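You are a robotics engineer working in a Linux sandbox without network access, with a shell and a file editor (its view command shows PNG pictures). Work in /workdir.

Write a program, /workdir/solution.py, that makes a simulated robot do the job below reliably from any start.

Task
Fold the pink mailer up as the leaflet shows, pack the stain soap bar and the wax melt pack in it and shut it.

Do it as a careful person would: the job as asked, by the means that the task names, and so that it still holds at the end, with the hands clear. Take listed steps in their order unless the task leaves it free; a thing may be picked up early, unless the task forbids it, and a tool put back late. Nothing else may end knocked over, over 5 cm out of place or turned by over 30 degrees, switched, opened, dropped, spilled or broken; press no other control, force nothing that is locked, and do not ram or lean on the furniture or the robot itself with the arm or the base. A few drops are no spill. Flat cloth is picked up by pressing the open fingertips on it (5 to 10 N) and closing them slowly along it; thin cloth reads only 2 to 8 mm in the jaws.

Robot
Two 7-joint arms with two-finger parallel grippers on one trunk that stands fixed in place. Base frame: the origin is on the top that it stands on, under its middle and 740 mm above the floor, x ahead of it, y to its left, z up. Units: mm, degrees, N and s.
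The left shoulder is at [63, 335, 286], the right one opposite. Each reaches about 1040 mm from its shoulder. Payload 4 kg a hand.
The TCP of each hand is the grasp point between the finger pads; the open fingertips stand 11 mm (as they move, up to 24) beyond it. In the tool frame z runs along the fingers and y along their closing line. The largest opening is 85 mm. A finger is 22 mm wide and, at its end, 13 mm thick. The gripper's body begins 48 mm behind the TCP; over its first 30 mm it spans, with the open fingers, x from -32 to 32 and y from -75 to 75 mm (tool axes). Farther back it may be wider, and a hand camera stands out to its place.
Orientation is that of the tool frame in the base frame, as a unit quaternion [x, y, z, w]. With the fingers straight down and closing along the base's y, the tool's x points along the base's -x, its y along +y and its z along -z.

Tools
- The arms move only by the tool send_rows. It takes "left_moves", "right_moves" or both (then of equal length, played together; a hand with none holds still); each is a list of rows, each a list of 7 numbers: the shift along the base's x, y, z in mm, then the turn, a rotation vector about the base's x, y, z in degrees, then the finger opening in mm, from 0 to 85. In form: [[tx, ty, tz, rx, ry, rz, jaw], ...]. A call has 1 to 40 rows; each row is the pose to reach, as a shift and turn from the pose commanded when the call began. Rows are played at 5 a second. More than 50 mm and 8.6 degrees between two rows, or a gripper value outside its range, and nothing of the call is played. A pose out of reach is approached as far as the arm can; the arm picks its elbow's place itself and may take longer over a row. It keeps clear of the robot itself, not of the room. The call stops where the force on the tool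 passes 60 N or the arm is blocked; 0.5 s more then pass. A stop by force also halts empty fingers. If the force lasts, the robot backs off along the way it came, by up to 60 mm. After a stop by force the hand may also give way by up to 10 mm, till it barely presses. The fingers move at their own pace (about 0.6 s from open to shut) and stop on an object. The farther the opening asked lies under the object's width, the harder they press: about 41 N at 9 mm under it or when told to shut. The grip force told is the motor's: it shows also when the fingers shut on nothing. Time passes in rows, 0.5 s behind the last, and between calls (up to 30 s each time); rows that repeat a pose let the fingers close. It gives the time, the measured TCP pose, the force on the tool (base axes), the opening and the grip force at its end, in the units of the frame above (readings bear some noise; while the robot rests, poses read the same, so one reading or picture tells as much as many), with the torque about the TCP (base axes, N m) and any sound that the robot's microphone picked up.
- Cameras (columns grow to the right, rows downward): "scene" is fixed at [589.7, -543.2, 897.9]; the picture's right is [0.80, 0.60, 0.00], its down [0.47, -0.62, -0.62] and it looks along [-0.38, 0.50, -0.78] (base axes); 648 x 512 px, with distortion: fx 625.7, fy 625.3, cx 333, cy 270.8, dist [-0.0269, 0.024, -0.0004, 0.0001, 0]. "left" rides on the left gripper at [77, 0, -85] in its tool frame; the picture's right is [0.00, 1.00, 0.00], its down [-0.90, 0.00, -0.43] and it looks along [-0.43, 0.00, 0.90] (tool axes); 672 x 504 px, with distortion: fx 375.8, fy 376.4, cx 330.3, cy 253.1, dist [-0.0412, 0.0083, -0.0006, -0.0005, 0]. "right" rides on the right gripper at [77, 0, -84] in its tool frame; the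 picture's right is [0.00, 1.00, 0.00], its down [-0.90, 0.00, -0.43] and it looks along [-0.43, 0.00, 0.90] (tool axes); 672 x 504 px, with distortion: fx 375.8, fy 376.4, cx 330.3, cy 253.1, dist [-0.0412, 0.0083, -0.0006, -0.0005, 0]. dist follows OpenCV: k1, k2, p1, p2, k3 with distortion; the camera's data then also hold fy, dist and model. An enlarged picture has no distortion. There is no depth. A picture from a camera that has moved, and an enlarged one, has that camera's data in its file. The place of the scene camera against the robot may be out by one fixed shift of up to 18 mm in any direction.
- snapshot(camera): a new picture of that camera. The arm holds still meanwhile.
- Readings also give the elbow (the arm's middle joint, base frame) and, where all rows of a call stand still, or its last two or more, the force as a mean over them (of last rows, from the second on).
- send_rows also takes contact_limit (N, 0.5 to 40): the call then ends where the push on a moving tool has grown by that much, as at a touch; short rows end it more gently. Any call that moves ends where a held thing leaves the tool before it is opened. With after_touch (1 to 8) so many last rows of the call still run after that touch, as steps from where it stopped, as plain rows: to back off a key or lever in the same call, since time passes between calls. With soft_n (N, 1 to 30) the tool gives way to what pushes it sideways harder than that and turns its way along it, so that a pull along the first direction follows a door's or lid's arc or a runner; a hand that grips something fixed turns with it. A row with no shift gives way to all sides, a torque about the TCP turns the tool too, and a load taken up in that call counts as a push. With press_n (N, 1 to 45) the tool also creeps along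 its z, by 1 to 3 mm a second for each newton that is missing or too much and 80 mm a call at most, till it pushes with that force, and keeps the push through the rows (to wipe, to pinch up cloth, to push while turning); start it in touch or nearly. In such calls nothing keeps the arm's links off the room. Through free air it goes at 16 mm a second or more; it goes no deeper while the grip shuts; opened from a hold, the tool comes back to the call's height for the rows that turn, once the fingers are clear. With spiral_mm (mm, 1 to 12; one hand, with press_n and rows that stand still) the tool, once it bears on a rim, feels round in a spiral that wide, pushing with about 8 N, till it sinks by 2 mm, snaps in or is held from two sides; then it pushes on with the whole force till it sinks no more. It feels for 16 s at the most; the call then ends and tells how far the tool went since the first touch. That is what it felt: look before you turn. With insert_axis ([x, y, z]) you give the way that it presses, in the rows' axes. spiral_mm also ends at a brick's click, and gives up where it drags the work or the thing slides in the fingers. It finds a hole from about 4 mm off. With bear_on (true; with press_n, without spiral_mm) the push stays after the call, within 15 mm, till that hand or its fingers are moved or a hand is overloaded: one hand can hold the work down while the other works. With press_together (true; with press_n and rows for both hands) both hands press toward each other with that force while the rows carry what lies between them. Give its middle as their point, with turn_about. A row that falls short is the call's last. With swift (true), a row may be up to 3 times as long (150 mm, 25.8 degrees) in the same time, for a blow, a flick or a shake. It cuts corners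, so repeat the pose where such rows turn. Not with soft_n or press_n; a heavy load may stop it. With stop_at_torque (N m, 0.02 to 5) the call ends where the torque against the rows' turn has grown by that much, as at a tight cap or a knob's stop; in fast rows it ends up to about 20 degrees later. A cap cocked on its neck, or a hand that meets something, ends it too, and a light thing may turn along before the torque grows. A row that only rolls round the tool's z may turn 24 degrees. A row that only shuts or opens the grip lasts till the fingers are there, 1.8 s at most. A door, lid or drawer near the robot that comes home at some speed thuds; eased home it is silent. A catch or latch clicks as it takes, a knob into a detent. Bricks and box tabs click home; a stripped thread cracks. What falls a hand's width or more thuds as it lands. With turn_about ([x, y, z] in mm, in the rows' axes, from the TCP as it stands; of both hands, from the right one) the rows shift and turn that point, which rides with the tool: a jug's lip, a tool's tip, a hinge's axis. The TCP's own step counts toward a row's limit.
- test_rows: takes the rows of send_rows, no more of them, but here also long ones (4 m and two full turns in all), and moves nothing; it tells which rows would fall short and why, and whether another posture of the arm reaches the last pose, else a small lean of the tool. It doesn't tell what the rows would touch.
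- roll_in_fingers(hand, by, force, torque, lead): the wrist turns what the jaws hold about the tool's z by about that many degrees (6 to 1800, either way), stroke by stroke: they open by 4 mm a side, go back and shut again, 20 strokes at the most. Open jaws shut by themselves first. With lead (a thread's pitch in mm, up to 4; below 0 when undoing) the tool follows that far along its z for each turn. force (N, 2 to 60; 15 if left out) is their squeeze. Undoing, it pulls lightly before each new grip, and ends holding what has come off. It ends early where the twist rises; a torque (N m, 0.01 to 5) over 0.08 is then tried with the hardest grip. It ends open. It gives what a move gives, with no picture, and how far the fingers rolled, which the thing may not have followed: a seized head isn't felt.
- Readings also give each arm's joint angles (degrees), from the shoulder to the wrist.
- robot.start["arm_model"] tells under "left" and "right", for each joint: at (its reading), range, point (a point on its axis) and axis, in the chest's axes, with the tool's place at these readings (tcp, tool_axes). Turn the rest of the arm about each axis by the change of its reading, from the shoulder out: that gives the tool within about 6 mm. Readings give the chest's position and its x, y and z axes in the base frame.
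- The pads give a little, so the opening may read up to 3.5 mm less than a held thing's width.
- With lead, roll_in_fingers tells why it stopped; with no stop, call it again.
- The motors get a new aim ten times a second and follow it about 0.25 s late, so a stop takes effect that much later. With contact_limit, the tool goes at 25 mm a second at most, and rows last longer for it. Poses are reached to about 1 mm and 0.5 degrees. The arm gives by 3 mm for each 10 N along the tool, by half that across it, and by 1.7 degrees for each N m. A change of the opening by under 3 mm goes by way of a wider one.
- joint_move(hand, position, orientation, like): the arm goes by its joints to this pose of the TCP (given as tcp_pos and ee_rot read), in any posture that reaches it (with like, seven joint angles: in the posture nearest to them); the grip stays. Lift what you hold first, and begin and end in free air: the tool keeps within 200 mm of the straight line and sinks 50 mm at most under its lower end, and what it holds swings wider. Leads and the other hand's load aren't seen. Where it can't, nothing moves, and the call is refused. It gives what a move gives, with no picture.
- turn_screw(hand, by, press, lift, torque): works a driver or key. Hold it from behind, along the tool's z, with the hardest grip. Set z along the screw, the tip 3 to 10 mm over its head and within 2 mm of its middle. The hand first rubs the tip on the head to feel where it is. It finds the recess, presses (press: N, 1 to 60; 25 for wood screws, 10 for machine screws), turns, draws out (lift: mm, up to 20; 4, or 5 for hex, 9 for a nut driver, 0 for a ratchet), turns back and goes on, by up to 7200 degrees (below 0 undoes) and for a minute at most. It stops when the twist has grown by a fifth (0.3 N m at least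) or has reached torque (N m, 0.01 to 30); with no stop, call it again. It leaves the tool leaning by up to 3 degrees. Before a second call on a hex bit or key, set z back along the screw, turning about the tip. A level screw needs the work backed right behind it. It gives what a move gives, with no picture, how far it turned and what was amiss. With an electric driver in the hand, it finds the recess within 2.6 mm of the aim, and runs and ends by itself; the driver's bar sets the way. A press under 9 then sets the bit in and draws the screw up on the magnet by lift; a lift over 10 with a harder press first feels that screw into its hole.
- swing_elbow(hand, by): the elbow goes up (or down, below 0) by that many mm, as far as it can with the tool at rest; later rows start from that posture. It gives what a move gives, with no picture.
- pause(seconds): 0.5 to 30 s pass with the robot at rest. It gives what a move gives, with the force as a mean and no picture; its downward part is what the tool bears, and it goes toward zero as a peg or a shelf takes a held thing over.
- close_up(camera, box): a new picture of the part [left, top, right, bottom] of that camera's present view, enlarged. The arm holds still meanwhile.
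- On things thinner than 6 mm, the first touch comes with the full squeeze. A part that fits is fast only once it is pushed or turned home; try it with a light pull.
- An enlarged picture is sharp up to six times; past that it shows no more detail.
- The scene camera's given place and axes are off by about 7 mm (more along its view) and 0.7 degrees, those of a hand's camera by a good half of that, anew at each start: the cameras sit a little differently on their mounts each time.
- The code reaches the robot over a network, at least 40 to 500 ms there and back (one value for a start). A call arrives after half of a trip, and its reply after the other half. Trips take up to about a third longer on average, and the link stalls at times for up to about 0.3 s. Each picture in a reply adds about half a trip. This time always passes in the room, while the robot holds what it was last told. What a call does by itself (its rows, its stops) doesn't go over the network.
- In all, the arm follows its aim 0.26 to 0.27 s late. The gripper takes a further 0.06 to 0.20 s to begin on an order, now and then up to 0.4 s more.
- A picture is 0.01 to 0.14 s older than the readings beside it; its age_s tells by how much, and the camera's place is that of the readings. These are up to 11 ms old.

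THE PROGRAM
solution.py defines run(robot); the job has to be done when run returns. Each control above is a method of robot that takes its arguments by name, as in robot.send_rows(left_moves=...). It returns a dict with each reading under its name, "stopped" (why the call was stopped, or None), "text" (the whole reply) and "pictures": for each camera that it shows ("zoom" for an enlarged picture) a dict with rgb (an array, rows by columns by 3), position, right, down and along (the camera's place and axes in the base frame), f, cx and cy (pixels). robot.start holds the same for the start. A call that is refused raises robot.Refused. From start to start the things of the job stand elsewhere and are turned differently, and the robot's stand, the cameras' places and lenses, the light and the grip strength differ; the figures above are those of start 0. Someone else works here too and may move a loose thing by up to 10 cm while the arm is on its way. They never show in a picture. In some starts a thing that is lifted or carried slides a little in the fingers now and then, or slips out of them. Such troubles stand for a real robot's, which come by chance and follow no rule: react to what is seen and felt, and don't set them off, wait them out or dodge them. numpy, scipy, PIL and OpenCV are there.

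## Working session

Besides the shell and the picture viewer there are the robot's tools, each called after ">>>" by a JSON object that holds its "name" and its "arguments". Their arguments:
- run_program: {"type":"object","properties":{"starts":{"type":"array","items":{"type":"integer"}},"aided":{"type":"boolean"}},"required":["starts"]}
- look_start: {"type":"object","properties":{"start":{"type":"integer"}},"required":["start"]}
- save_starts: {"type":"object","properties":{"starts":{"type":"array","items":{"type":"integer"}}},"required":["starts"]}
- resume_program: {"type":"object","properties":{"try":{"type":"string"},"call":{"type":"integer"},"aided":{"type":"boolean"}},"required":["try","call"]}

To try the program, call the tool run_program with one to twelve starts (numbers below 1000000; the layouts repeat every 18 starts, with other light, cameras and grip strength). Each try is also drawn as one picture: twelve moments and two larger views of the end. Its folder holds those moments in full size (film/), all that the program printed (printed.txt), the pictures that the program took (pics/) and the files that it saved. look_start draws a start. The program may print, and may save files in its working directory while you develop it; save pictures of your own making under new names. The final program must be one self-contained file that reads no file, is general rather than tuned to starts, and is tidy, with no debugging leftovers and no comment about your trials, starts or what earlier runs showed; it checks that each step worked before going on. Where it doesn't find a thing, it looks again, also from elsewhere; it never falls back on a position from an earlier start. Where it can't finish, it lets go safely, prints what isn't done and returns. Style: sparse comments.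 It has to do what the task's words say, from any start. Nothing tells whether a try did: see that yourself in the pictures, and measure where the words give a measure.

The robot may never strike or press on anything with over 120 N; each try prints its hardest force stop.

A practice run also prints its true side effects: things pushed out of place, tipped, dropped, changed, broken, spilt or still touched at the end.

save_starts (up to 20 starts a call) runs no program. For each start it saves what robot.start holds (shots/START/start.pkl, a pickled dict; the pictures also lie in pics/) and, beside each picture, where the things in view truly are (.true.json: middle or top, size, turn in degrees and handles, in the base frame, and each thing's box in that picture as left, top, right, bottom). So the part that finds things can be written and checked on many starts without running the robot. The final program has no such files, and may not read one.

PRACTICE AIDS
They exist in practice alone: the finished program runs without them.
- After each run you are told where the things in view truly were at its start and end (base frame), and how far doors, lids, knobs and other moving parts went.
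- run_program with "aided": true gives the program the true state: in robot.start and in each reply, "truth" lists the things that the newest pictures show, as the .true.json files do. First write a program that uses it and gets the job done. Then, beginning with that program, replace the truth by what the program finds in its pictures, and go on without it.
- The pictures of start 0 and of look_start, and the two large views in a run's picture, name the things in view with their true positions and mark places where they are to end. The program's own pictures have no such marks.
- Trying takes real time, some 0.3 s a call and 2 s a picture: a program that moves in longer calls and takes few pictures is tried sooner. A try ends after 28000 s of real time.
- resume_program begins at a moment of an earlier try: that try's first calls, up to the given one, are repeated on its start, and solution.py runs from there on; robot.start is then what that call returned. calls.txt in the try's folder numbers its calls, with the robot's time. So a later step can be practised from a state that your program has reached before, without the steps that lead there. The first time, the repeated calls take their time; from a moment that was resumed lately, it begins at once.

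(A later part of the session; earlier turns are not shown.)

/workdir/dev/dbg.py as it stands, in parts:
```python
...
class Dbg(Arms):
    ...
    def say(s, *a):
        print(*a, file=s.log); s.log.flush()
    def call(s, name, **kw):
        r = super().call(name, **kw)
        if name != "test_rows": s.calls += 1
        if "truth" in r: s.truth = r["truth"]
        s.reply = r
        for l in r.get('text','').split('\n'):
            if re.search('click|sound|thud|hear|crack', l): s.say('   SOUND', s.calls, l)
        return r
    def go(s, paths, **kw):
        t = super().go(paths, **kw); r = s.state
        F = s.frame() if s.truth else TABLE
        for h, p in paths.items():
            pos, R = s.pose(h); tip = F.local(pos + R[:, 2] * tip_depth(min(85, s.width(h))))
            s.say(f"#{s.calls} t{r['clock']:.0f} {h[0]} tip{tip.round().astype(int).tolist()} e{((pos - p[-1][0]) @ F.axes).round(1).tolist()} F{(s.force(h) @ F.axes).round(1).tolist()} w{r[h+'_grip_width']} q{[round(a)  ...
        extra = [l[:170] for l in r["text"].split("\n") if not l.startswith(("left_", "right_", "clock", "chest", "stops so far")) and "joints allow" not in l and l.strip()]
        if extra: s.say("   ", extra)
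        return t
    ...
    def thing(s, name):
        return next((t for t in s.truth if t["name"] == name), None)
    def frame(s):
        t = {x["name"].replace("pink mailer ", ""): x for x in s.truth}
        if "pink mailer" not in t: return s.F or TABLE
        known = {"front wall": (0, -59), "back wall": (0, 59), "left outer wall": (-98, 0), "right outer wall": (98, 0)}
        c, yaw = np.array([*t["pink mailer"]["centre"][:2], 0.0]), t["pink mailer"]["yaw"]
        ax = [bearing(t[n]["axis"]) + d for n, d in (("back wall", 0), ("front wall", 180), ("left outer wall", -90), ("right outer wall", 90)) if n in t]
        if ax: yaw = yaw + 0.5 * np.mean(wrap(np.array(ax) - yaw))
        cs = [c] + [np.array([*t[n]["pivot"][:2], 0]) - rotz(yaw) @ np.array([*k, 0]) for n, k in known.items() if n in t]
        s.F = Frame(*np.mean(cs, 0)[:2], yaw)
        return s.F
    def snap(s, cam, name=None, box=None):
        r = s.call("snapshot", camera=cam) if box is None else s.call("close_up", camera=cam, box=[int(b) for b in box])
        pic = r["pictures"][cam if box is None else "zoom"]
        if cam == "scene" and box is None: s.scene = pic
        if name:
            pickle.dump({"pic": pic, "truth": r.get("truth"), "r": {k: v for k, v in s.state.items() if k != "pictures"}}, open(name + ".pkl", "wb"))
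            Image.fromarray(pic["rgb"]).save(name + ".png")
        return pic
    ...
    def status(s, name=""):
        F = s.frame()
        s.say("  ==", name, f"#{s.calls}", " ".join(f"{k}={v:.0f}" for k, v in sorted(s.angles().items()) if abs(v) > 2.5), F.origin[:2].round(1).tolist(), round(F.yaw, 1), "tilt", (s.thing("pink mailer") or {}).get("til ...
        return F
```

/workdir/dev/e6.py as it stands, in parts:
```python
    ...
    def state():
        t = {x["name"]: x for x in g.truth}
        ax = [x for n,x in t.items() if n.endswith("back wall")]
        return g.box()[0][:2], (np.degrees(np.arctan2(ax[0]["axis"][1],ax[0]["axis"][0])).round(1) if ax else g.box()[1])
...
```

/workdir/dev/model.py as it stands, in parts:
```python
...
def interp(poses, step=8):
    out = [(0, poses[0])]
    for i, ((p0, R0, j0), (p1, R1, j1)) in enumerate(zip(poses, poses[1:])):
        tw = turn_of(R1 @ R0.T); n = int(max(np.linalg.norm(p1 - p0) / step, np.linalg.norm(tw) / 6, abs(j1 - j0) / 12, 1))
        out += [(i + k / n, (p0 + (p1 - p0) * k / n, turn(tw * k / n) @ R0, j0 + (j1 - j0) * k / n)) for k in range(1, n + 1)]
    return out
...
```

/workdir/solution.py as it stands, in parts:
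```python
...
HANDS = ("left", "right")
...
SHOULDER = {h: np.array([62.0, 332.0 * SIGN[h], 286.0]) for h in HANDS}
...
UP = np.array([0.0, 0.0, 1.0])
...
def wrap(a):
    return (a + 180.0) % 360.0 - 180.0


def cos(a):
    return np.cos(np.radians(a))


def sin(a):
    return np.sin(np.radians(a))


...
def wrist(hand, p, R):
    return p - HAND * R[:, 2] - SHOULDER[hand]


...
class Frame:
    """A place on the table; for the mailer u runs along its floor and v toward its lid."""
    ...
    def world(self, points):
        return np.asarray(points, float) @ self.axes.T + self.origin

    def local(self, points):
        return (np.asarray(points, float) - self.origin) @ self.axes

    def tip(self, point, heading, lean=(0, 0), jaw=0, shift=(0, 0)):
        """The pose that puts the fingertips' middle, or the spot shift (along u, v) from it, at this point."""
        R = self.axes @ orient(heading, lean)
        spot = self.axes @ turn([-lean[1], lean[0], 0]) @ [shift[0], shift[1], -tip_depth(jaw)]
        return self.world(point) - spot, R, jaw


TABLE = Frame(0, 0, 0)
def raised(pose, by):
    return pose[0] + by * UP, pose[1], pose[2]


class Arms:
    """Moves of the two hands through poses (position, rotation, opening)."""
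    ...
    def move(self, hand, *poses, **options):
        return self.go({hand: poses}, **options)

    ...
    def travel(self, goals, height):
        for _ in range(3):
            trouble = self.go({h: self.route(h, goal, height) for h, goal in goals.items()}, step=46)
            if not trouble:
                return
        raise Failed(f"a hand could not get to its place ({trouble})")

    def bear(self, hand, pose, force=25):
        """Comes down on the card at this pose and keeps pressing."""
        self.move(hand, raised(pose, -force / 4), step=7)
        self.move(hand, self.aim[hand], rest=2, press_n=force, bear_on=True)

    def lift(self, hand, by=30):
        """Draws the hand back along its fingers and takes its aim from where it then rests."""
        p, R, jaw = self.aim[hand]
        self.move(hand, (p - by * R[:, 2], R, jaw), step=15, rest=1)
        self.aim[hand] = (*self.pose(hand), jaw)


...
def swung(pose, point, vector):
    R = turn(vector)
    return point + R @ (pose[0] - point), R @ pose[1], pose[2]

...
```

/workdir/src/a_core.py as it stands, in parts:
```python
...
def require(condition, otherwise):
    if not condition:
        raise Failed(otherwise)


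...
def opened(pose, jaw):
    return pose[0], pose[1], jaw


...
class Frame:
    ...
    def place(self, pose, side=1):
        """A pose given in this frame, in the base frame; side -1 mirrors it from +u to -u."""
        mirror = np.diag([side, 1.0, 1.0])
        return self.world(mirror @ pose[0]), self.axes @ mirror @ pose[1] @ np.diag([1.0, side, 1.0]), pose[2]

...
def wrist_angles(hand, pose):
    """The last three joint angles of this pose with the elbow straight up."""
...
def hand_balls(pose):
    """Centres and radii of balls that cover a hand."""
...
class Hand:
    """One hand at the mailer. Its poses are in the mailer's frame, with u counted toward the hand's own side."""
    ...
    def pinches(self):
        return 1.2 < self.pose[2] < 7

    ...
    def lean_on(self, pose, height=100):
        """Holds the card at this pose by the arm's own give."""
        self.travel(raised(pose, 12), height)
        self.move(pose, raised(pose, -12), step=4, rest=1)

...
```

```bash
cd /workdir && for r in 031 038 045 046 047 048 049; do echo "## $r"; sed 's/ q\[[^]]*\]//' runs/${r}*/log.txt | grep -v "==" | awk '{print}' | cut -c1-125 | tail -n +1 | head -$([ $r = 038 ] && echo 44 || echo 9) | tail -$([ $r = 038 ] && echo 36 || echo 9); done
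```

```text
## 031
#2 t184 l tip[239,-1,25] e[0.2,-1.2,-0.4] F[0.3,0.1,0.4] w0.0 ri=36 lfe=-3 lbe=-4 F=61 B=73 L=8
#3 t187 l tip[171,-2,26] e[0.5,-1.4,-0.3] F[1.9,-0.4,1.7] w0.0 ri=100 rt=12 rbe=70 rfe=70
#5 t189 l tip[226,-1,91] e[0.0,-1.2,0.6] F[-0.5,-0.6,0.0] w0.0 ri=50 rt=1
#6 t193 l tip[181,-1,80] e[-0.9,-1.4,0.2] F[-0.7,1.3,0.4] w70.2 
#8 t195 l tip[181,-1,11] e[-0.5,-1.2,-1.1] F[0.5,0.0,0.3] w70.2 
#9 t197 l tip[168,-1,6] e[0.7,-1.4,-0.0] F[4.0,-0.8,0.7] w2.7 ri=84 rt=6
#12 t201 l tip[147,-1,55] e[0.0,-1.3,-0.2] F[1.7,-2.4,-0.6] w2.7 ri=42 rt=2 ro=46
#14 t203 l tip[98,-1,75] e[0.9,-1.3,-1.1] F[2.9,-2.2,-2.3] w2.7 ri=3 rt=-3 ro=90 rbe=90 rfe=90 B=70
#16 t205 l tip[97,-1,76] e[0.1,-0.9,-0.1] F[1.7,-0.6,-1.2] w5.2 ri=7
## 038
#5 t184 l tip[187,1,24] e[0.3,-0.0,-8.3] F[0.6,-0.5,0.7] w0.0 
#6 t188 l tip[248,-1,14] e[1.3,-0.6,-0.3] F[0.4,0.0,-0.3] w0.0 
#7 t189 l tip[247,0,0] e[0.2,-0.0,2.2] F[-1.0,-1.4,8.5] w0.0 
#8 t190 l tip[240,0,0] e[6.8,0.4,2.3] F[12.6,-2.1,7.3] w0.0 
#9 t193 l tip[205,1,57] e[4.3,0.9,2.3] F[5.5,1.9,10.1] w0.0 ri=59 rt=6
#10 t194 l tip[243,-1,14] e[-0.2,-0.8,0.3] F[-0.5,-0.7,0.3] w0.0 ri=26 rt=0
#11 t198 l tip[174,-1,26] e[1.3,-0.7,0.0] F[3.4,-1.1,0.5] w0.0 ri=93 rt=12
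#13 t200 l tip[226,0,90] e[0.1,0.8,-0.3] F[0.0,0.0,0.3] w0.0 ri=47 rt=1
#14 t204 l tip[181,-1,12] e[-0.4,-0.6,0.0] F[-0.0,0.3,0.9] w69.8 
#15 t206 l tip[168,0,6] e[0.9,0.0,-0.2] F[1.4,1.7,0.5] w3.2 ri=82 rt=7
#16 t210 l tip[99,0,74] e[1.5,-0.5,-2.1] F[1.2,-2.4,-6.4] w3.2 ri=3 rt=-2 ro=90 rfe=90 rbe=90 F=67 B=70
#17 t212 l tip[99,0,74] e[1.8,-0.5,-2.0] F[1.0,-0.1,-0.6] w10.4 ri=14 rt=-0 ro=86 rfe=88 rbe=88
#18 t214 l tip[98,0,65] e[0.7,-0.5,-0.1] F[1.4,0.1,1.7] w10.4 
#19 t220 l tip[98,0,65] e[0.8,-0.7,-0.2] F[2.3,1.2,0.2] w3.0 ri=3 rt=-2 ro=90 rfe=90 rbe=90
#20 t224 l tip[164,0,6] e[3.1,-0.4,-0.1] F[4.0,-1.4,3.3] w5.7 ri=38 rt=50 ro=4 rbe=69 rfe=69
#21 t226 l tip[142,0,50] e[3.3,-0.5,0.1] F[4.5,0.6,3.8] w3.5 ri=17 rt=27 ro=48
#22 t227 r tip[-47,-6,19] e[1.4,0.4,-14.3] F[0.5,-0.1,-0.6] w0.0 
#23 t228 r tip[-47,-7,89] e[0.1,-0.9,0.5] F[0.5,0.1,-0.1] w0.0 
#24 t230 r tip[-104,-36,95] e[-0.1,-0.6,0.5] F[0.2,0.4,-0.5] w0.0 
#25 t234 r tip[-104,-36,86] e[-0.7,-0.5,0.8] F[0.5,-0.3,-0.6] w85.2 
#26 t235 r tip[-104,1,79] e[-0.8,0.6,1.1] F[-0.9,0.7,0.6] w85.2 
#27 t236 r tip[-105,-1,66] e[-1.2,-0.5,1.6] F[-0.6,-0.3,1.1] w85.2 
#28 t240 r tip[-104,0,60] e[0.0,0.0,2.7] F[-0.5,0.6,5.6] w46.0 rfe=82 rbe=82
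#31 t242 l tip[143,-1,50] e[0.5,-0.8,-0.6] F[0.3,-0.0,0.0] w24.8 ri=24 rt=24 ro=39 rfe=80 rbe=80
#32 t244 l tip[141,0,135] e[-0.3,-0.2,0.4] F[0.5,1.1,-0.1] w24.8 lbe=69 ri=28 rt=22 F=85 B=85
#33 t247 l tip[162,-1,85] e[0.4,-0.6,-0.1] F[0.7,-0.6,1.7] w60.6 ri=56 rt=35 rbe=78
#34 t248 l tip[132,0,82] e[0.8,-0.4,0.4] F[1.3,-0.1,1.6] w60.6 ri=61 rt=38 ro=55 rfe=83 rbe=83
#35 t249 l tip[95,0,75] e[0.3,-0.2,-0.2] F[0.3,0.4,0.9] w54.9 ro=75 rfe=87 rbe=87
#36 t251 l tip[83,-1,62] e[0.3,-0.8,1.9] F[0.8,-0.6,9.0] w50.4 ri=67 rt=41 ro=82
#38 t253 l tip[82,-1,50] e[0.3,-0.8,-0.1] F[-0.7,-0.1,1.9] w46.3 rt=46 ri=75 ro=89 rfe=89 rbe=89
#40 t255 l tip[83,0,41] e[0.2,-0.2,-0.3] F[0.3,0.7,0.9] w43.1 ri=86 rt=47 ro=85
#42 t257 l tip[86,0,35] e[-0.2,-0.4,-0.1] F[-1.7,-1.5,2.5] w36.6 ri=95 ro=87
#44 t259 l tip[88,0,32] e[-0.2,-0.5,0.2] F[-1.2,0.1,0.8] w28.5 ri=106 lbe=67
#46 t260 l tip[91,-1,30] e[1.0,-0.6,-0.6] F[-0.4,-0.6,-0.2] w18.9 rt=45 ri=118 ro=90 lfe=66
#48 t262 l tip[92,-1,30] e[-0.5,-0.6,0.0] F[-1.7,0.5,1.4] w14.4 ri=124 lbe=65
#50 t263 l tip[93,-1,30] e[0.0,-0.5,-0.1] F[-1.6,-0.0,0.3] w12.0 rt=50
## 045
#2 t221 l tip[163,1,7] e[3.7,-0.3,1.5] F[6.6,0.0,4.1] w3.9 ri=31 rt=81 ro=2 rbe=69 lfe=69 rfe=69 lbe=68 F=67 B=70 L=8
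#4 t222 l tip[163,1,6] e[8.4,-0.2,1.2] F[13.0,1.2,4.6] w3.9 rt=83
#6 t224 l tip[162,1,6] e[10.9,-0.3,0.7] F[15.8,2.1,4.3] w3.5 ri=26 rt=88 ro=1
#8 t227 l tip[163,1,8] e[1.4,-0.1,1.2] F[2.6,1.5,1.8] w3.1 ri=21 rt=67 ro=3
#10 t228 r tip[-51,-6,18] e[-0.5,0.3,-14.6] F[0.9,-0.3,-0.9] w0.0 
#12 t230 r tip[-51,-6,89] e[-0.2,0.4,1.1] F[0.6,-0.6,-0.8] w0.0 
#13 t232 r tip[-107,-34,97] e[-0.1,1.2,1.8] F[-0.5,-0.3,0.2] w0.0 
#14 t236 r tip[-106,-34,86] e[0.7,1.2,1.0] F[-0.2,-0.1,0.2] w84.9 
#15 t237 r tip[-106,0,79] e[0.7,0.5,1.0] F[-0.7,-0.5,-1.3] w84.9 
## 046
#2 t222 l tip[162,1,7] e[4.1,-0.3,1.0] F[5.6,1.4,3.9] w3.3 ri=31 rt=89 rbe=69 rfe=69 lfe=69 lbe=68 F=67 B=70 L=8
#4 t224 l tip[164,1,8] e[2.3,0.2,0.8] F[5.4,0.5,0.5] w3.3 ri=28 rt=62
#5 t225 r tip[-49,-6,18] e[0.3,0.7,-14.5] F[-0.6,0.5,0.5] w0.0 rt=60 ro=2
#7 t227 r tip[-50,-5,89] e[-0.5,0.7,1.1] F[0.4,-0.1,0.1] w0.0 ri=29
#8 t228 r tip[-108,-35,95] e[-0.2,-0.2,0.5] F[-0.6,-0.5,1.9] w0.0 
#9 t232 r tip[-108,-35,86] e[-0.2,0.3,0.9] F[0.2,1.0,-0.7] w84.6 
#10 t233 r tip[-107,0,79] e[-0.1,0.2,1.2] F[0.0,0.0,0.2] w84.6 
#11 t235 r tip[-107,0,66] e[-0.2,-0.1,1.7] F[-0.3,0.1,2.7] w85.3 
#12 t238 r tip[-107,0,59] e[0.4,-0.1,5.0] F[-1.1,-1.1,9.6] w44.3 lw=-4 L=4
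## 047
#2 t277 l tip[92,-1,32] e[-0.1,-1.0,2.4] F[-3.3,-0.8,10.3] w17.9 rt=88 ri=78 ro=89 rfe=90 rbe=89 lfe=66 lbe=64 F=90
22.1
#4 t279 l tip[92,-1,32] e[-1.9,-0.9,2.5] F[-5.4,-0.1,9.9] w17.8 
22.3
#6 t281 l tip[92,-1,35] e[1.9,0.0,-1.1] F[-2.3,-0.5,1.5] w16.1 rt=82 ri=86 lfe=59 lbe=58
18.5
#8 t284 l tip[92,-1,33] e[1.9,0.2,6.7] F[1.0,1.0,24.9] w16.1 rt=80 ri=88 lfe=58
18.6
#11 t287 l tip[92,-1,36] e[2.8,0.4,7.8] F[-0.4,0.0,1.2] w40.5 rt=76 ri=71 lbe=56
## 048
#2 t269 l tip[84,0,19] e[-0.2,-0.4,-0.9] F[-1.3,-0.0,0.3] w35.5 ri=53 ro=89 rt=98 rfe=89 rbe=89 lfe=70 lbe=68 F=89 B=87
0.7
#4 t271 l tip[85,0,13] e[0.3,-0.2,0.2] F[-0.6,-0.0,-0.1] w33.0 ri=58
1.2
#6 t272 l tip[87,-1,13] e[-0.8,-0.6,0.5] F[-0.9,-0.7,2.2] w26.9 ri=64
5.4
#8 t274 l tip[91,0,14] e[0.5,-0.1,1.6] F[-0.2,0.3,4.6] w18.9 ri=93 rt=77
16.7
#10 t276 l tip[95,0,13] e[1.3,0.4,1.7] F[2.1,0.2,6.3] w9.1 ri=109 rt=71
## 049
['stopped', 'text', 'clock', 'left_tcp_pos', 'left_ee_rot', 'left_wrist_force', 'left_wrist_torque', 'left_grip_width', 'left
#2 t286 l tip[97,2,71] e[-0.3,1.5,-5.0] F[0.1,-0.2,0.0] w0.1 rt=78 lfe=70 lbe=68 ri=102 ro=90 rfe=90 L=5
   SOUND 4 heard: click, click
#4 t288 l tip[96,1,66] e[-1.0,0.8,-1.8] F[0.5,1.8,8.0] w0.1 rt=81 ri=99 rbe=90
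    ['heard: click, click']
#6 t290 l tip[95,1,66] e[-1.4,0.8,1.9] F[1.1,3.3,18.9] w0.1 
#8 t292 l tip[95,1,65] e[-1.9,0.9,5.4] F[2.3,4.1,27.1] w0.1 rt=88 ri=93
#10 t294 l tip[95,1,65] e[-2.1,0.9,9.1] F[3.8,4.7,38.3] w0.1 rt=93 ri=88
#12 t296 l tip[96,1,76] e[-1.0,0.6,-4.4] F[0.8,-0.7,-0.5] w0.1 
```

```bash
cd /workdir && cat > src/d_fold.py <<'E'
# ---------------------------------------------------------------- folding

LID_HINGE = np.array([0, 60, 63.5])
FLAP_HINGE = LID_HINGE + 115 * UP
LOOKOUT = tip(190, -25, 120, -90, (8, -10))
STRIP_HOLD = tip(182, 0, 3, -90, (10, 0))
FLOOR_HOLD = tip(45, -2, 3, -90, (12, -8))
BACK_HOLD = tip(55, 95, 3, 90, (12, 22))


def table_poses(rows):
    return [tip(u, v, z, heading, lean) for u, v, z, heading, *lean in rows]


def bend_up(hand, at, length, height):
    """Lifts a flat flap by its edge and bends it past upright. at(d, z) puts the finger d out from its crease."""
    hand.travel(raised(at(length + 9, 0), 14), height)
    hand.move(at(length + 9, -2), at(length - 6, -2), step=6, rest=2)
    outward = at(1, 0)[0] - at(0, 0)[0]
    give, push = (hand.pose[0] - hand.aim[0]) @ outward, abs(hand.force @ outward)
    require(push > 4 and give < 13, "the finger did not meet the edge of the card")
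    length += np.clip(give - 6, -4, 4)
    overlap = np.clip(15 * give / push, 4, 11)
    arc = [(length - overlap * share, a) for a, share in ((0, 1), (3, 1), (12, 1), (22, 1), (32, .85), (44, .7), (56, .5), (68, .2))]
    hand.move(*[at(r * cos(a), r * sin(a) - 2 * (a == 0)) for r, a in arc], step=14)
    hand.move(at(length + 6, length), at(length + 4, 14))
    hand.move(*[at(d, z) for d, z in ((50, 18), (39, 30), (28, 34), (18, 31), (4, 28), (-6, 26))], step=10)
    hand.move(at(47, 40), at(47, 90))


def front_edge(u, heading):
    return lambda d, z: tip(u, -59 - d, z, heading, shift=(0, 11))


def front_pinch(heading):
    return tip(30, -80, 36, heading, jaw=80)


def tilt_floor(hand):
    """Creases the back wall: the other hand pins it while the floor is swung up by the pinched front wall."""
    grip = hand.aim
    crease = np.array([0, -59, 1.5])

    def at(a):
        r = np.interp(a, [80, 93], [118, 113])
        pose = swung(grip, crease, [-np.interp(a, [95, 150], [0, 32]), 0, 0])
        return pose[0] + [0, 118 - r * cos(a), r * sin(a)], *pose[1:]

    hand.other.bear(BACK_HOLD, 22, 120)
    hand.move(*map(at, [*range(8, 81, 8), 87, 93]))
    hand.other.lift(40)
    hand.other.travel(tip(260, 60, 140, 60), 60)
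    hand.move(*map(at, [*range(100, 126, 5), 118, 110, 102, 94, 86, *range(78, 0, -8), 0]))


def overbend_back(hand, angle):
    """Pushes the standing lid forward and the back wall far over, so that it rests upright."""
    def at(u, v, z, lean=0):
        return tip(u, v, z, 180, (0, lean))

    behind = at(65, 72 + 215 * cos(angle - 6), 215 * sin(angle - 6))
    hand.travel(raised(behind, 50), 270)
    hand.move(behind, at(55, 120, 195), at(40, 59, 200, 5), at(20, -15, 180, 18), at(20, -15, 110, 20))
    hand.move(at(20, 12, 45, 20), step=15)
    hand.move(at(20, 20, 24, 20), step=8, rest=1)
    hand.move(at(20, 12, 45, 20), at(20, -15, 110, 20), at(20, 0, 180, 18), at(20, 70, 200, 10), at(40, 100, 225), at(40, 100, 260))


def overbend_front(hand):
    at = front_edge(-20, -90)
    hand.travel(at(60, 20), 280)
    hand.move(at(48, 22), at(29, 38), at(3, 46), *[at(50 * cos(a), 3 + 50 * sin(a)) for a in (105, 120, 135, 150, 160)], step=12, rest=1)
    hand.move(*[at(50 * cos(a), 3 + 50 * sin(a)) for a in (135, 110, 85)], at(16, 90))


def fold_ears(hand):
    hand.travel(tip(200, -20, 90, 0, (30, -24)), 90)
    hand.move(*table_poses([(185, 60, 50, 0, 34, -24), (168, 90, 16, 0, 35, -24), (148, 86, 16, 0, 35, -24)]))
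    hand.move(*table_poses([(148, 52, 15, -15, 30, -22), (130, 33, 15, -65, 27, -22), (109, 20, 15, -90, 24, -21),
                            (89, 17, 14, -90, 10, -21), (76, 20, 13, -90, 2, -22)]), step=12, rest=1)
    hand.move(tip(66, -8, 14, -90, (2, -16)), step=7)
    hand.move(*table_poses([(66, -12, 85, -90, 2, -16), (150, -100, 85, -90, 10, -24), (142, -92, 14, -90, 12, -26)]))
    hand.move(*table_poses([(140, -60, 14, -90, 20, -24), (130, -36, 14, -90, 25, -17), (110, -20, 14, -95, 24, -10),
                            (90, -17, 13, -115, 14, -4), (75, -22, 13, -130, 5, 4)]), step=12, rest=1)
    hand.move(tip(68, 6, 14, -110, (4, -12)), step=7)
    hand.move(*table_poses([(68, -8, 85, -90, 4, -16), (150, -30, 90, -90, 10, -10)]))


def flatten_ears(hand):
    """Presses both ears against their walls, so that they rest square."""
    sweep = ((128, 25), (108, 25), (85, 22), (68, 26), (56, 35), (52, 44.5))
    hand.travel(tip(128, 25, 32, -90, (8, -24)), 100)
    for way, lean in ((1, -24), (-1, 0)):
        path = [tip(u, way * v, 32, -90, (8, lean)) for u, v in sweep]
        hand.move(*path, step=10, rest=1)
        hand.move(*path[-2::-1], step=16)
    hand.move(tip(170, -20, 90))


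def clamp_walls(hand):
    """Presses on both ears and draws them together, which holds the front and the back wall upright."""
    hand.move(raised(hand.aim, 70), tip(107, -35, 95, -90, (0, -10)))
    hand.travel(tip(107, -35, 85, 0, jaw=85), 85)
    hand.move(tip(107, 0, 78, 0, jaw=85))
    hand.move(tip(107, 0, 64, 0, jaw=85), step=5)
    hand.move(*[tip(107, 0, z, 0, jaw=jaw) for z, jaw in zip(np.linspace(63, 54, 8), range(80, 40, -5))], rest=1)


def side_arc(radius, rise, angles):
    return [tip(98 + radius * cos(a), 0, rise + radius * sin(a)) for a in angles]


def crease_side(hand):
    """Breaks the three creases of a side one by one; it ends pinched and lying outward."""
    bend_up(hand, lambda d, z: tip(168 + d, 0, z, 0, (0, -3), shift=(-11, 0)), 60, 100)
    hand.travel(tip(182, 0, 12, jaw=70), 80)
    hand.move(*[tip(168 + jaw / 5, 0, 6 + jaw / 12, jaw=jaw) for jaw in (58, 46, 34, 22, 12, 6, 0)], rest=2)
    require(hand.pinches(), "a side's inner wall was not caught")
    hand.move(*side_arc(70, 6, (10, 20, 30, 45, 60, 75, 90)), step=10)
    hand.grip(10)
    hand.move(tip(98, 0, 65, jaw=10), step=5)
    hand.grip(0)
    hand.move(*side_arc(63.5, 2, (80, 70, 60, 45, 30, 20, 10, 4)), step=8)
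    hand.move(tip(160, 0, 6, lean=(-14, 0)), tip(158, 0, 6, lean=(-28, 0)), step=3, rest=2)
    hand.move(tip(162, 0, 6, lean=(-14, 0)), tip(162, 0, 7), step=5)
    require(hand.pinches(), "a side slid out of the fingers")


def roll_side(hand):
    """Rolls a creased side over the ears between the open fingers and brings its inner wall home."""
    def outer_finger(u, z, jaw, lean=0):
        return tip(u, 0, z, -90, (lean, -lean / 4), jaw, (jaw / 2, 0))

    hand.move(*side_arc(66, 3, (12, 20, 35, 50, 70, 90)), step=8)
    hand.move(tip(98, 0, 70, jaw=25), rest=1)
    hand.move(tip(104, 0, 100, jaw=35), tip(110, 0, 145, jaw=35), outer_finger(240, 120, 55, 20), outer_finger(235, 44, 55, 35))
    hand.move(*[outer_finger(u, z, 55, 35) for u, z in ((170, 42), (137, 42), (124, 49), (111, 54), (101, 55))], step=12)
    hand.move(*[outer_finger(100.5, *row) for row in ((55, 50, 20), (55, 48, 10), (52, 46), (42, 42), (30, 37), (20, 35), (13, 33))], step=6)
    hand.move(tip(88, 0, 12, jaw=24), tip(91, 0, 12, jaw=12), tip(93, 0, 12), step=2, rest=3)
    hand.move(tip(94, 0, 13, jaw=26), rest=1)
    hand.move(tip(94, 0, 85, jaw=26))


def wall_top(v, z=70):
    return tip(95, v, z, -90, (6, -25))


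def seat_side(hand):
    hand.move(wall_top(0, 82), rest=1)
    hand.move(wall_top(0), wall_top(0, 58), step=4, rest=2)


def wing_grip(wing, jaw=0, back=0):
    pose = tip(122, 60, 141 + back, 0, (15, 0))
    return opened(swung(swung(pose, np.array([87.5, 60, 0]), [0, 0, -wing]), LID_HINGE, [4, 0, 0]), jaw)


def fold_wing(hand):
    hand.travel(wing_grip(0, 50, 35), 200)
    hand.move(wing_grip(0, 50))
    hand.grip(0)
    require(hand.pinches(), "a wing of the lid was not caught")
    hand.move(*map(wing_grip, range(8, 105, 8)), rest=1)
    hand.move(*map(wing_grip, range(96, 63, -8)))
    hand.grip(24)
    hand.move(wing_grip(64, 24, 45))


def flap_grip(lid, flap, jaw=0, back=0):
    pose = tip(45, 60, 208 + back, 0, (15, 0))
    return opened(swung(swung(pose, FLAP_HINGE, [flap, 0, 0]), LID_HINGE, [lid, 0, 0]), jaw)


def fold_flap(hand):
    hand.travel(flap_grip(4, 0, 70, 45), 250)
    hand.move(flap_grip(4, 0, 70))
    hand.grip(0)
    require(hand.pinches(), "the tuck flap was not caught")
    hand.move(*[flap_grip(4 - 29 * t, 95 * t) for t in np.linspace(0, 1, 10)[1:]], rest=1)
    hand.move(*[flap_grip(-25 + 52 * t, 95 - 48 * t) for t in np.linspace(0, 1, 7)[1:]], rest=1)
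    hand.grip(30)
    hand.move(flap_grip(25, 47, 30, 50))
    hand.travel(tip(220, 0, 200, -125, (30, -8)), 200)


def corner_hold(lid, u, along, back=0):
    """Open fingers across the crease between lid and wing."""
    return swung(tip(u, 56 + back, 63.5 + along, -125, (40, 0), 50), LID_HINGE, [lid, 0, 0])


def ridge_hold(lid, flap, back=0):
    """Open fingers across the crease between lid and tuck flap."""
    half, reach = 90 - flap / 2, 42 - (flap - 56) * 0.177
    jaw, depth = 2 * (reach * sin(half) + 1.5 * cos(half)), reach * cos(half) - 1.5 * sin(half) + 1
    pose = tip(12 + back * 0.4, 60, 179.5 - depth + back, 0, (22, 0), jaw)
    return swung(swung(pose, FLAP_HINGE, [-half, 0, 0]), LID_HINGE, [lid, 0, 0])


def together(hands, poses, **options):
    trouble = hands[0].arms.go({hand.name: [hand.world(p) for p in poses] for hand in hands}, **options)
    require(not trouble, f"the hands were stopped ({trouble})")


def tuck_wings(hands):
    """Both hands press the wings in and tip the lid till the wings are between the side walls."""
    hands[0].arms.travel({hand.name: hand.world(corner_hold(12, 170, 90, 15)) for hand in hands}, 140)
    together(hands, [corner_hold(12, 115, 86, 16)])
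    together(hands, [corner_hold(11, 92, 86, 8), corner_hold(11, 72, 85, 2)]
             + [corner_hold(lid, 71, 87 - lid / 10) for lid in (16, 22, 28, 34, 39, 44, 49, 54)] + [corner_hold(54, 86, 80)], step=8)


def tuck_flap(hand):
    """This hand curls the flap in behind the front wall; the other backs the box up and then presses the lid down."""
    def on_lid(v, z):
        return tip(55, v, z, 70, (18, 5))

    def behind(u, v, z):
        return tip(u, v, z, 90, (0, 8), 85)

    other = hand.other
    hand.move(corner_hold(54, 100, 82, 22), corner_hold(54, 140, 86, 50))
    hand.travel(ridge_hold(50, 56, 35), 200)
    hand.move(ridge_hold(50, 56), step=8)
    other.move(corner_hold(54, 100, 82, 22), corner_hold(54, 160, 86, 60))
    other.travel(tip(190, -20, 150, 30, jaw=85), 150)
    other.move(tip(110, 85, 130, 60, (0, 5), 85), behind(40, 85, 110), behind(22, 85, 46), behind(20, 73, 44))
    for angles in ((62, 70, 78, 86), (94, 102, 110, 118)):
        hand.move(*[ridge_hold(50, flap) for flap in angles], rest=2)
    hand.move(*[ridge_hold(lid, 118) for lid in (52, 55, 58, 61, 64, 66)], rest=1)
    other.move(behind(22, 80, 105), on_lid(50, 112), on_lid(10, 112), rest=1)
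    other.move(on_lid(10, 90), step=6)
    hand.move(opened(ridge_hold(66, 118, 10), 45), opened(ridge_hold(66, 118, 70), 45), tip(200, -60, 150, 0, (10, -10)))
    other.move(on_lid(6, 75), on_lid(5, 60), step=4, rest=2)
    other.lift(60)
E
cat > src/x_aided.py <<'E'
class Mailer:
    frame = None
    folds = {}


def leeway(hand, pose):
    w = wrist(hand, pose); d = np.linalg.norm(w); q5, q6, q7 = wrist_angles(hand, pose)
    c, r = hand_balls(pose)
    posts = min((np.hypot(*(c[:, :2] - p).T) - r - k).min() for p, k in (((0, 0), 25), (SHOULDER[hand][:2], 50)))
    line = SHOULDER[hand][:2] + np.linspace(0, 1, 12)[:, None] * w[:2]
    return min(d - NEAREST, FARTHEST - d, 2 * (172 - abs(q7)), 3 * (118 - abs(q6)), posts, np.hypot(*line.T).min() - 85)


def gap(a, b):
    (c1, r1), (c2, r2) = hand_balls(a), hand_balls(b)
    return (np.linalg.norm(c1[:, None] - c2, axis=-1) - r1[:, None] - r2).min()


class Job:
    def __init__(self, robot):
        self.arms, self.mailer = Dbg(robot), Mailer()
        self.left, self.right = self.hands = [Hand(name, self.arms, self.mailer) for name in HANDS]
        self.left.other, self.right.other = self.right, self.left

    def look(self, name, hand=None, at=LOOKOUT, height=100):
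        if hand: hand.travel(at, height)
        g = self.arms
        pics = {c: g.snap(c) for c in (["left", "right", "scene"] if DATA else ["scene"])}
        pickle.dump({"pics": pics, "truth": g.truth, "poses": {h: g.pose(h) for h in HANDS}, "q": {h: g.state[h + "_joint angles"] for h in HANDS}, "elbow": {h: g.state[h + "_elbow"] for h in HANDS}}, open(f"look_{g.calls:03d}_{name}.pkl", "wb"))
        self.mailer.frame = g.status(name)
        self.mailer.folds = g.angles()

    def carry(self, hand, goal):
        F, grip = self.mailer.frame, hand.aim
        dyaw = wrap(goal.yaw - F.yaw)
        n = int(np.ceil(max(abs(dyaw) / 5, np.linalg.norm(goal.origin - F.origin) / 15, 1)))
        path = [Frame(*(F.origin + (goal.origin - F.origin) * t)[:2], F.yaw + dyaw * t).place(grip, hand.side) for t in np.linspace(0, 1, n + 1)[1:]]
        self.arms.go({hand.name: path}, step=40)
        self.mailer.frame = goal

    def front(self):
        self.look("start")
        F, plans = self.mailer.frame, []
        for hand, u, heading, hu, hh, lean in product(self.hands, (30, 60), (-90,), (0, 30, 60), (0, 45, 90), ((10, 12), (18, 5), (5, 20))):
            hold, at = tip(hu, 25, 3, hh, lean), front_edge(u, heading)
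            poses = [hand.world(at(*p)) for p in ((70, 0), (-6, 26))]
            score = min(leeway(hand.other.name, hand.other.world(hold)), gap(poses[1], hand.other.world(hold)) - 25, *[leeway(hand.name, p) for p in poses])
            plans.append((min(score, 25) - (u + hu) / 10, score, hand, hold, at, (u, hu, hh, lean)))
        _, score, hand, hold, at, info = max(plans, key=lambda p: p[0])
        self.arms.say("plan", hand.name, score, info)
        self.arms.travel({h.name: h.world(tip(200, 0, 200, -90)) if leeway(h.name, h.world(tip(200, 0, 200, -90))) > 0 else tip(330, 250 * h.side, 200, 0) for h in self.hands}, 300)
        self.look("flat")
        hand.other.bear(hold, 38, 150)
        bend_up(hand, at, 62, 150)
        hand.other.lift(60)
        self.look("front")
        hand = self.left if F.origin[1] < 130 else self.right
        self.arms.travel({hand.other.name: tip(330, 260 * hand.other.side, 150, 0, (0, 8 * hand.other.side))}, 150)
        hand.travel(front_pinch(180), 100)
        hand.grip(0)
        require(hand.pinches(), "the front wall was not caught")
        self.look("pinched")
        self.lead = hand

    def back(self):
        hand = self.lead
        self.carry(hand, Frame(350, 25 * hand.side, 90))
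        self.look("p1")
        tilt_floor(hand)
        self.carry(hand, WORK)
        self.look("work", hand.other)
        hand.other.bear(STRIP_HOLD, 38, 120)
        hand.grip(85)
        hand.move(raised(hand.aim, 70))
        self.look("released", hand)
        overbend_back(hand, self.mailer.folds["B"])
        overbend_front(hand)
        self.look("overbent", hand)

    def ears(self):
        hand = self.lead
        fold_ears(hand)
        hand.bear(STRIP_HOLD, 38)
        hand.other.lift()
        self.look("ears1", hand.other)
        fold_ears(hand.other)
        self.look("ears2", hand.other)

    def side1(self):
        hand = self.lead
        hand.other.bear(FLOOR_HOLD, 35)
        hand.lift()
        self.look("held1", hand)
        crease_side(hand)
        hand.other.lift(15)
        self.look("creased1")
        clamp_walls(hand.other)
        self.look("clamped")
        roll_side(hand)
        self.look("rolled1")
        seat_side(hand)
        hand.other.lift(50)
        self.look("seated1", hand.other)

    def side2(self):
        hand = self.lead.other
        flatten_ears(hand)
        hand.other.lift(30)
        hand.other.lean_on(tip(40, 5, 6, -90, (2, -22)), 85)
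        self.look("held2", hand)
        crease_side(hand)
        hand.other.lift(30)
        hand.other.lean_on(wall_top(0), 85)
        self.look("creased2")
        roll_side(hand)
        self.look("rolled2")
        seat_side(hand)
        for h in self.hands: h.lift(60)
        self.arms.travel({h.name: h.world(LOOKOUT) for h in self.hands}, 100)
        self.look("tray")

    def pack(self):
        g = self.arms
        for name in ("stain soap bar", "wax melt pack"):
            t = g.thing(name); plans = []
            for hand, way, lean in product(self.hands, (0, 180), range(10, 36, 5)):
                pose = Frame(*t["centre"][:2], t["yaw"] + way).place(tip(0, 0, 9, 0, (lean, 0), 50))
                plans.append((min(leeway(hand.name, opened(pose, 78)), 30) - abs(lean - 20) / 3 + 30 * (hand.side * t["centre"][1] > 0), hand, pose, lean))
            score, hand, pose, lean = max(plans, key=lambda p: p[0]); g.say("grasp", name, hand.name, score, lean)
            lean = min(lean, 25)
            beside = tip(250, -30, 100, -90, (0, -lean), 50)
            hand.travel(opened(beside, 78), 110)
            g.travel({hand.name: opened(raised(pose, 40), 78)}, 90)
            self.look("over")
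            g.go({hand.name: [opened(pose, 78)]}, step=15)
            hand.grip(0)
            hand.move(raised(hand.aim, 40), carrying=True)
            hand.travel(opened(beside, 0), 70, carrying=True)
            u = 30 * (1 if name[0] == "s" else -1) * hand.side
            at = lambda z: opened(tip(u, 2, z, -90, (0, -lean), 50), 0)
            hand.move(at(105), at(30), carrying=True)
            hand.move(at(14), step=6)
            hand.grip(58)
            hand.move(raised(hand.aim, 100), beside)
            self.look("packed", hand)
            t = g.thing(name)
            if t: g.say(name, self.mailer.frame.local(t["centre"]).round(), t["yaw"], t["tilt"])

    def lid(self):
        hold = tip(95, -35, 70, -90, (8, -30))
        self.right.lean_on(hold)
        self.look("wing1")
        fold_wing(self.left)
        self.left.move(tip(190, -40, 200, -90, (6, -10)))
        self.right.lift(50)
        self.look("wing1done")
        self.left.lean_on(hold)
        self.right.move(tip(200, -40, 180, -90, (6, -10)))
        self.look("wing2")
        fold_wing(self.right)
        fold_flap(self.right)
        self.left.lift(50)
        self.left.move(tip(190, -50, 120, -90, (8, -20)))
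        self.look("flap")

    def shut(self):
        tuck_wings(self.hands)
        self.look("wingsin")
        tuck_flap(self.right)
        self.arms.travel({h.name: h.world(tip(200, -20, 160, -90, (10, -10))) for h in self.hands}, 160)
        self.arms.call("pause", seconds=5)
        self.look("shut")


WORK = Frame(295, 0, 90)
DATA = True
STAGES = "front back ears side1 side2 pack lid shut"


def run(robot):
    job = Job(robot); job.lead = job.left
    try:
        for stage in STAGES.split():
            job.arms.say("######", stage, job.arms.calls)
            if job.mailer.frame is None and stage != "front": job.look("resume")
            getattr(job, stage)()
    except Failed as e:
        job.arms.say("FAILED", e); print("FAILED", stage, e); job.look("failed")
E
python3 - <<'E'
import re
s=open('/workdir/dev/dbg.py').read()
s=s.replace("pos, R = s.pose(h)","pos, R, _ = s.pose(h)").replace("s.F or TABLE","s.F or Frame(0, 0, 0)").replace("else TABLE","else Frame(0, 0, 0)").replace("tip = F.local","tp = F.local").replace("tip{tip.round()","tip{tp.round()")
s=s.replace('''if re.search('click|sound|thud|hear|crack', l): s.say('   SOUND', s.calls, l)''','''if re.search('heard', l): s.say('   SOUND', s.calls, l)''').replace('"chest", "stops so far"','"chest", "stops so far", "heard"')
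open('/workdir/src/w_dbg.py','w').write(s)
E
cat > b.sh <<'E'
#!/bin/bash
cd /workdir; for f in "$@"; do cat src/${f}_*.py; echo; echo; done > solution.py; python3 -m py_compile solution.py
E
chmod +x b.sh; ./b.sh a d w x && python3 - <<'E'
exec(open('/workdir/solution.py').read())
import pickle
class R:
    start=pickle.load(open('/workdir/shots/10/start.pkl','rb'))
for h in HANDS:
    g=Arms(R); print(wrist_angles(h,g.pose(h)), R.start[h+'_joint angles'], leeway(h,g.pose(h)))
F=Frame(295,0,90)
print(gap(F.place(tip(30,-53,26,-90)),F.place(tip(28,20,3,0,(10,12)),-1)))
print(gap(F.place(tip(98,0,70,-90)),F.place(tip(107,0,54,0,jaw=45),-1)), gap(F.place(tip(98,0,70,-90)),F.place(FLOOR_HOLD,-1)))
E
```

```text
(np.float64(1.5902773407317584e-15), np.float64(79.24392267112171), np.float64(-158.1788586214542)) [24.0, 13.3, 58.6, 92.3, -11.5, 80.8, -144.2] 27.642282757091607
(np.float64(-0.0), np.float64(83.97220761803332), np.float64(130.11899889497158)) [50.5, 24.0, 1.7, 72.0, -0.7, 84.0, 131.2] 83.76200221005683
-3.9841911428389096
79.06974820426746 31.94320641385552
```

```bash
cd /workdir && sed -i 's/hand.other.world(hold)) - 25, /hand.other.world(hold)), /; s/min(score, 25) - (u + hu)/min(score, 20) - (u + hu)/' src/x_aided.py && ./b.sh a d w x
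```

```text
(no output)
```

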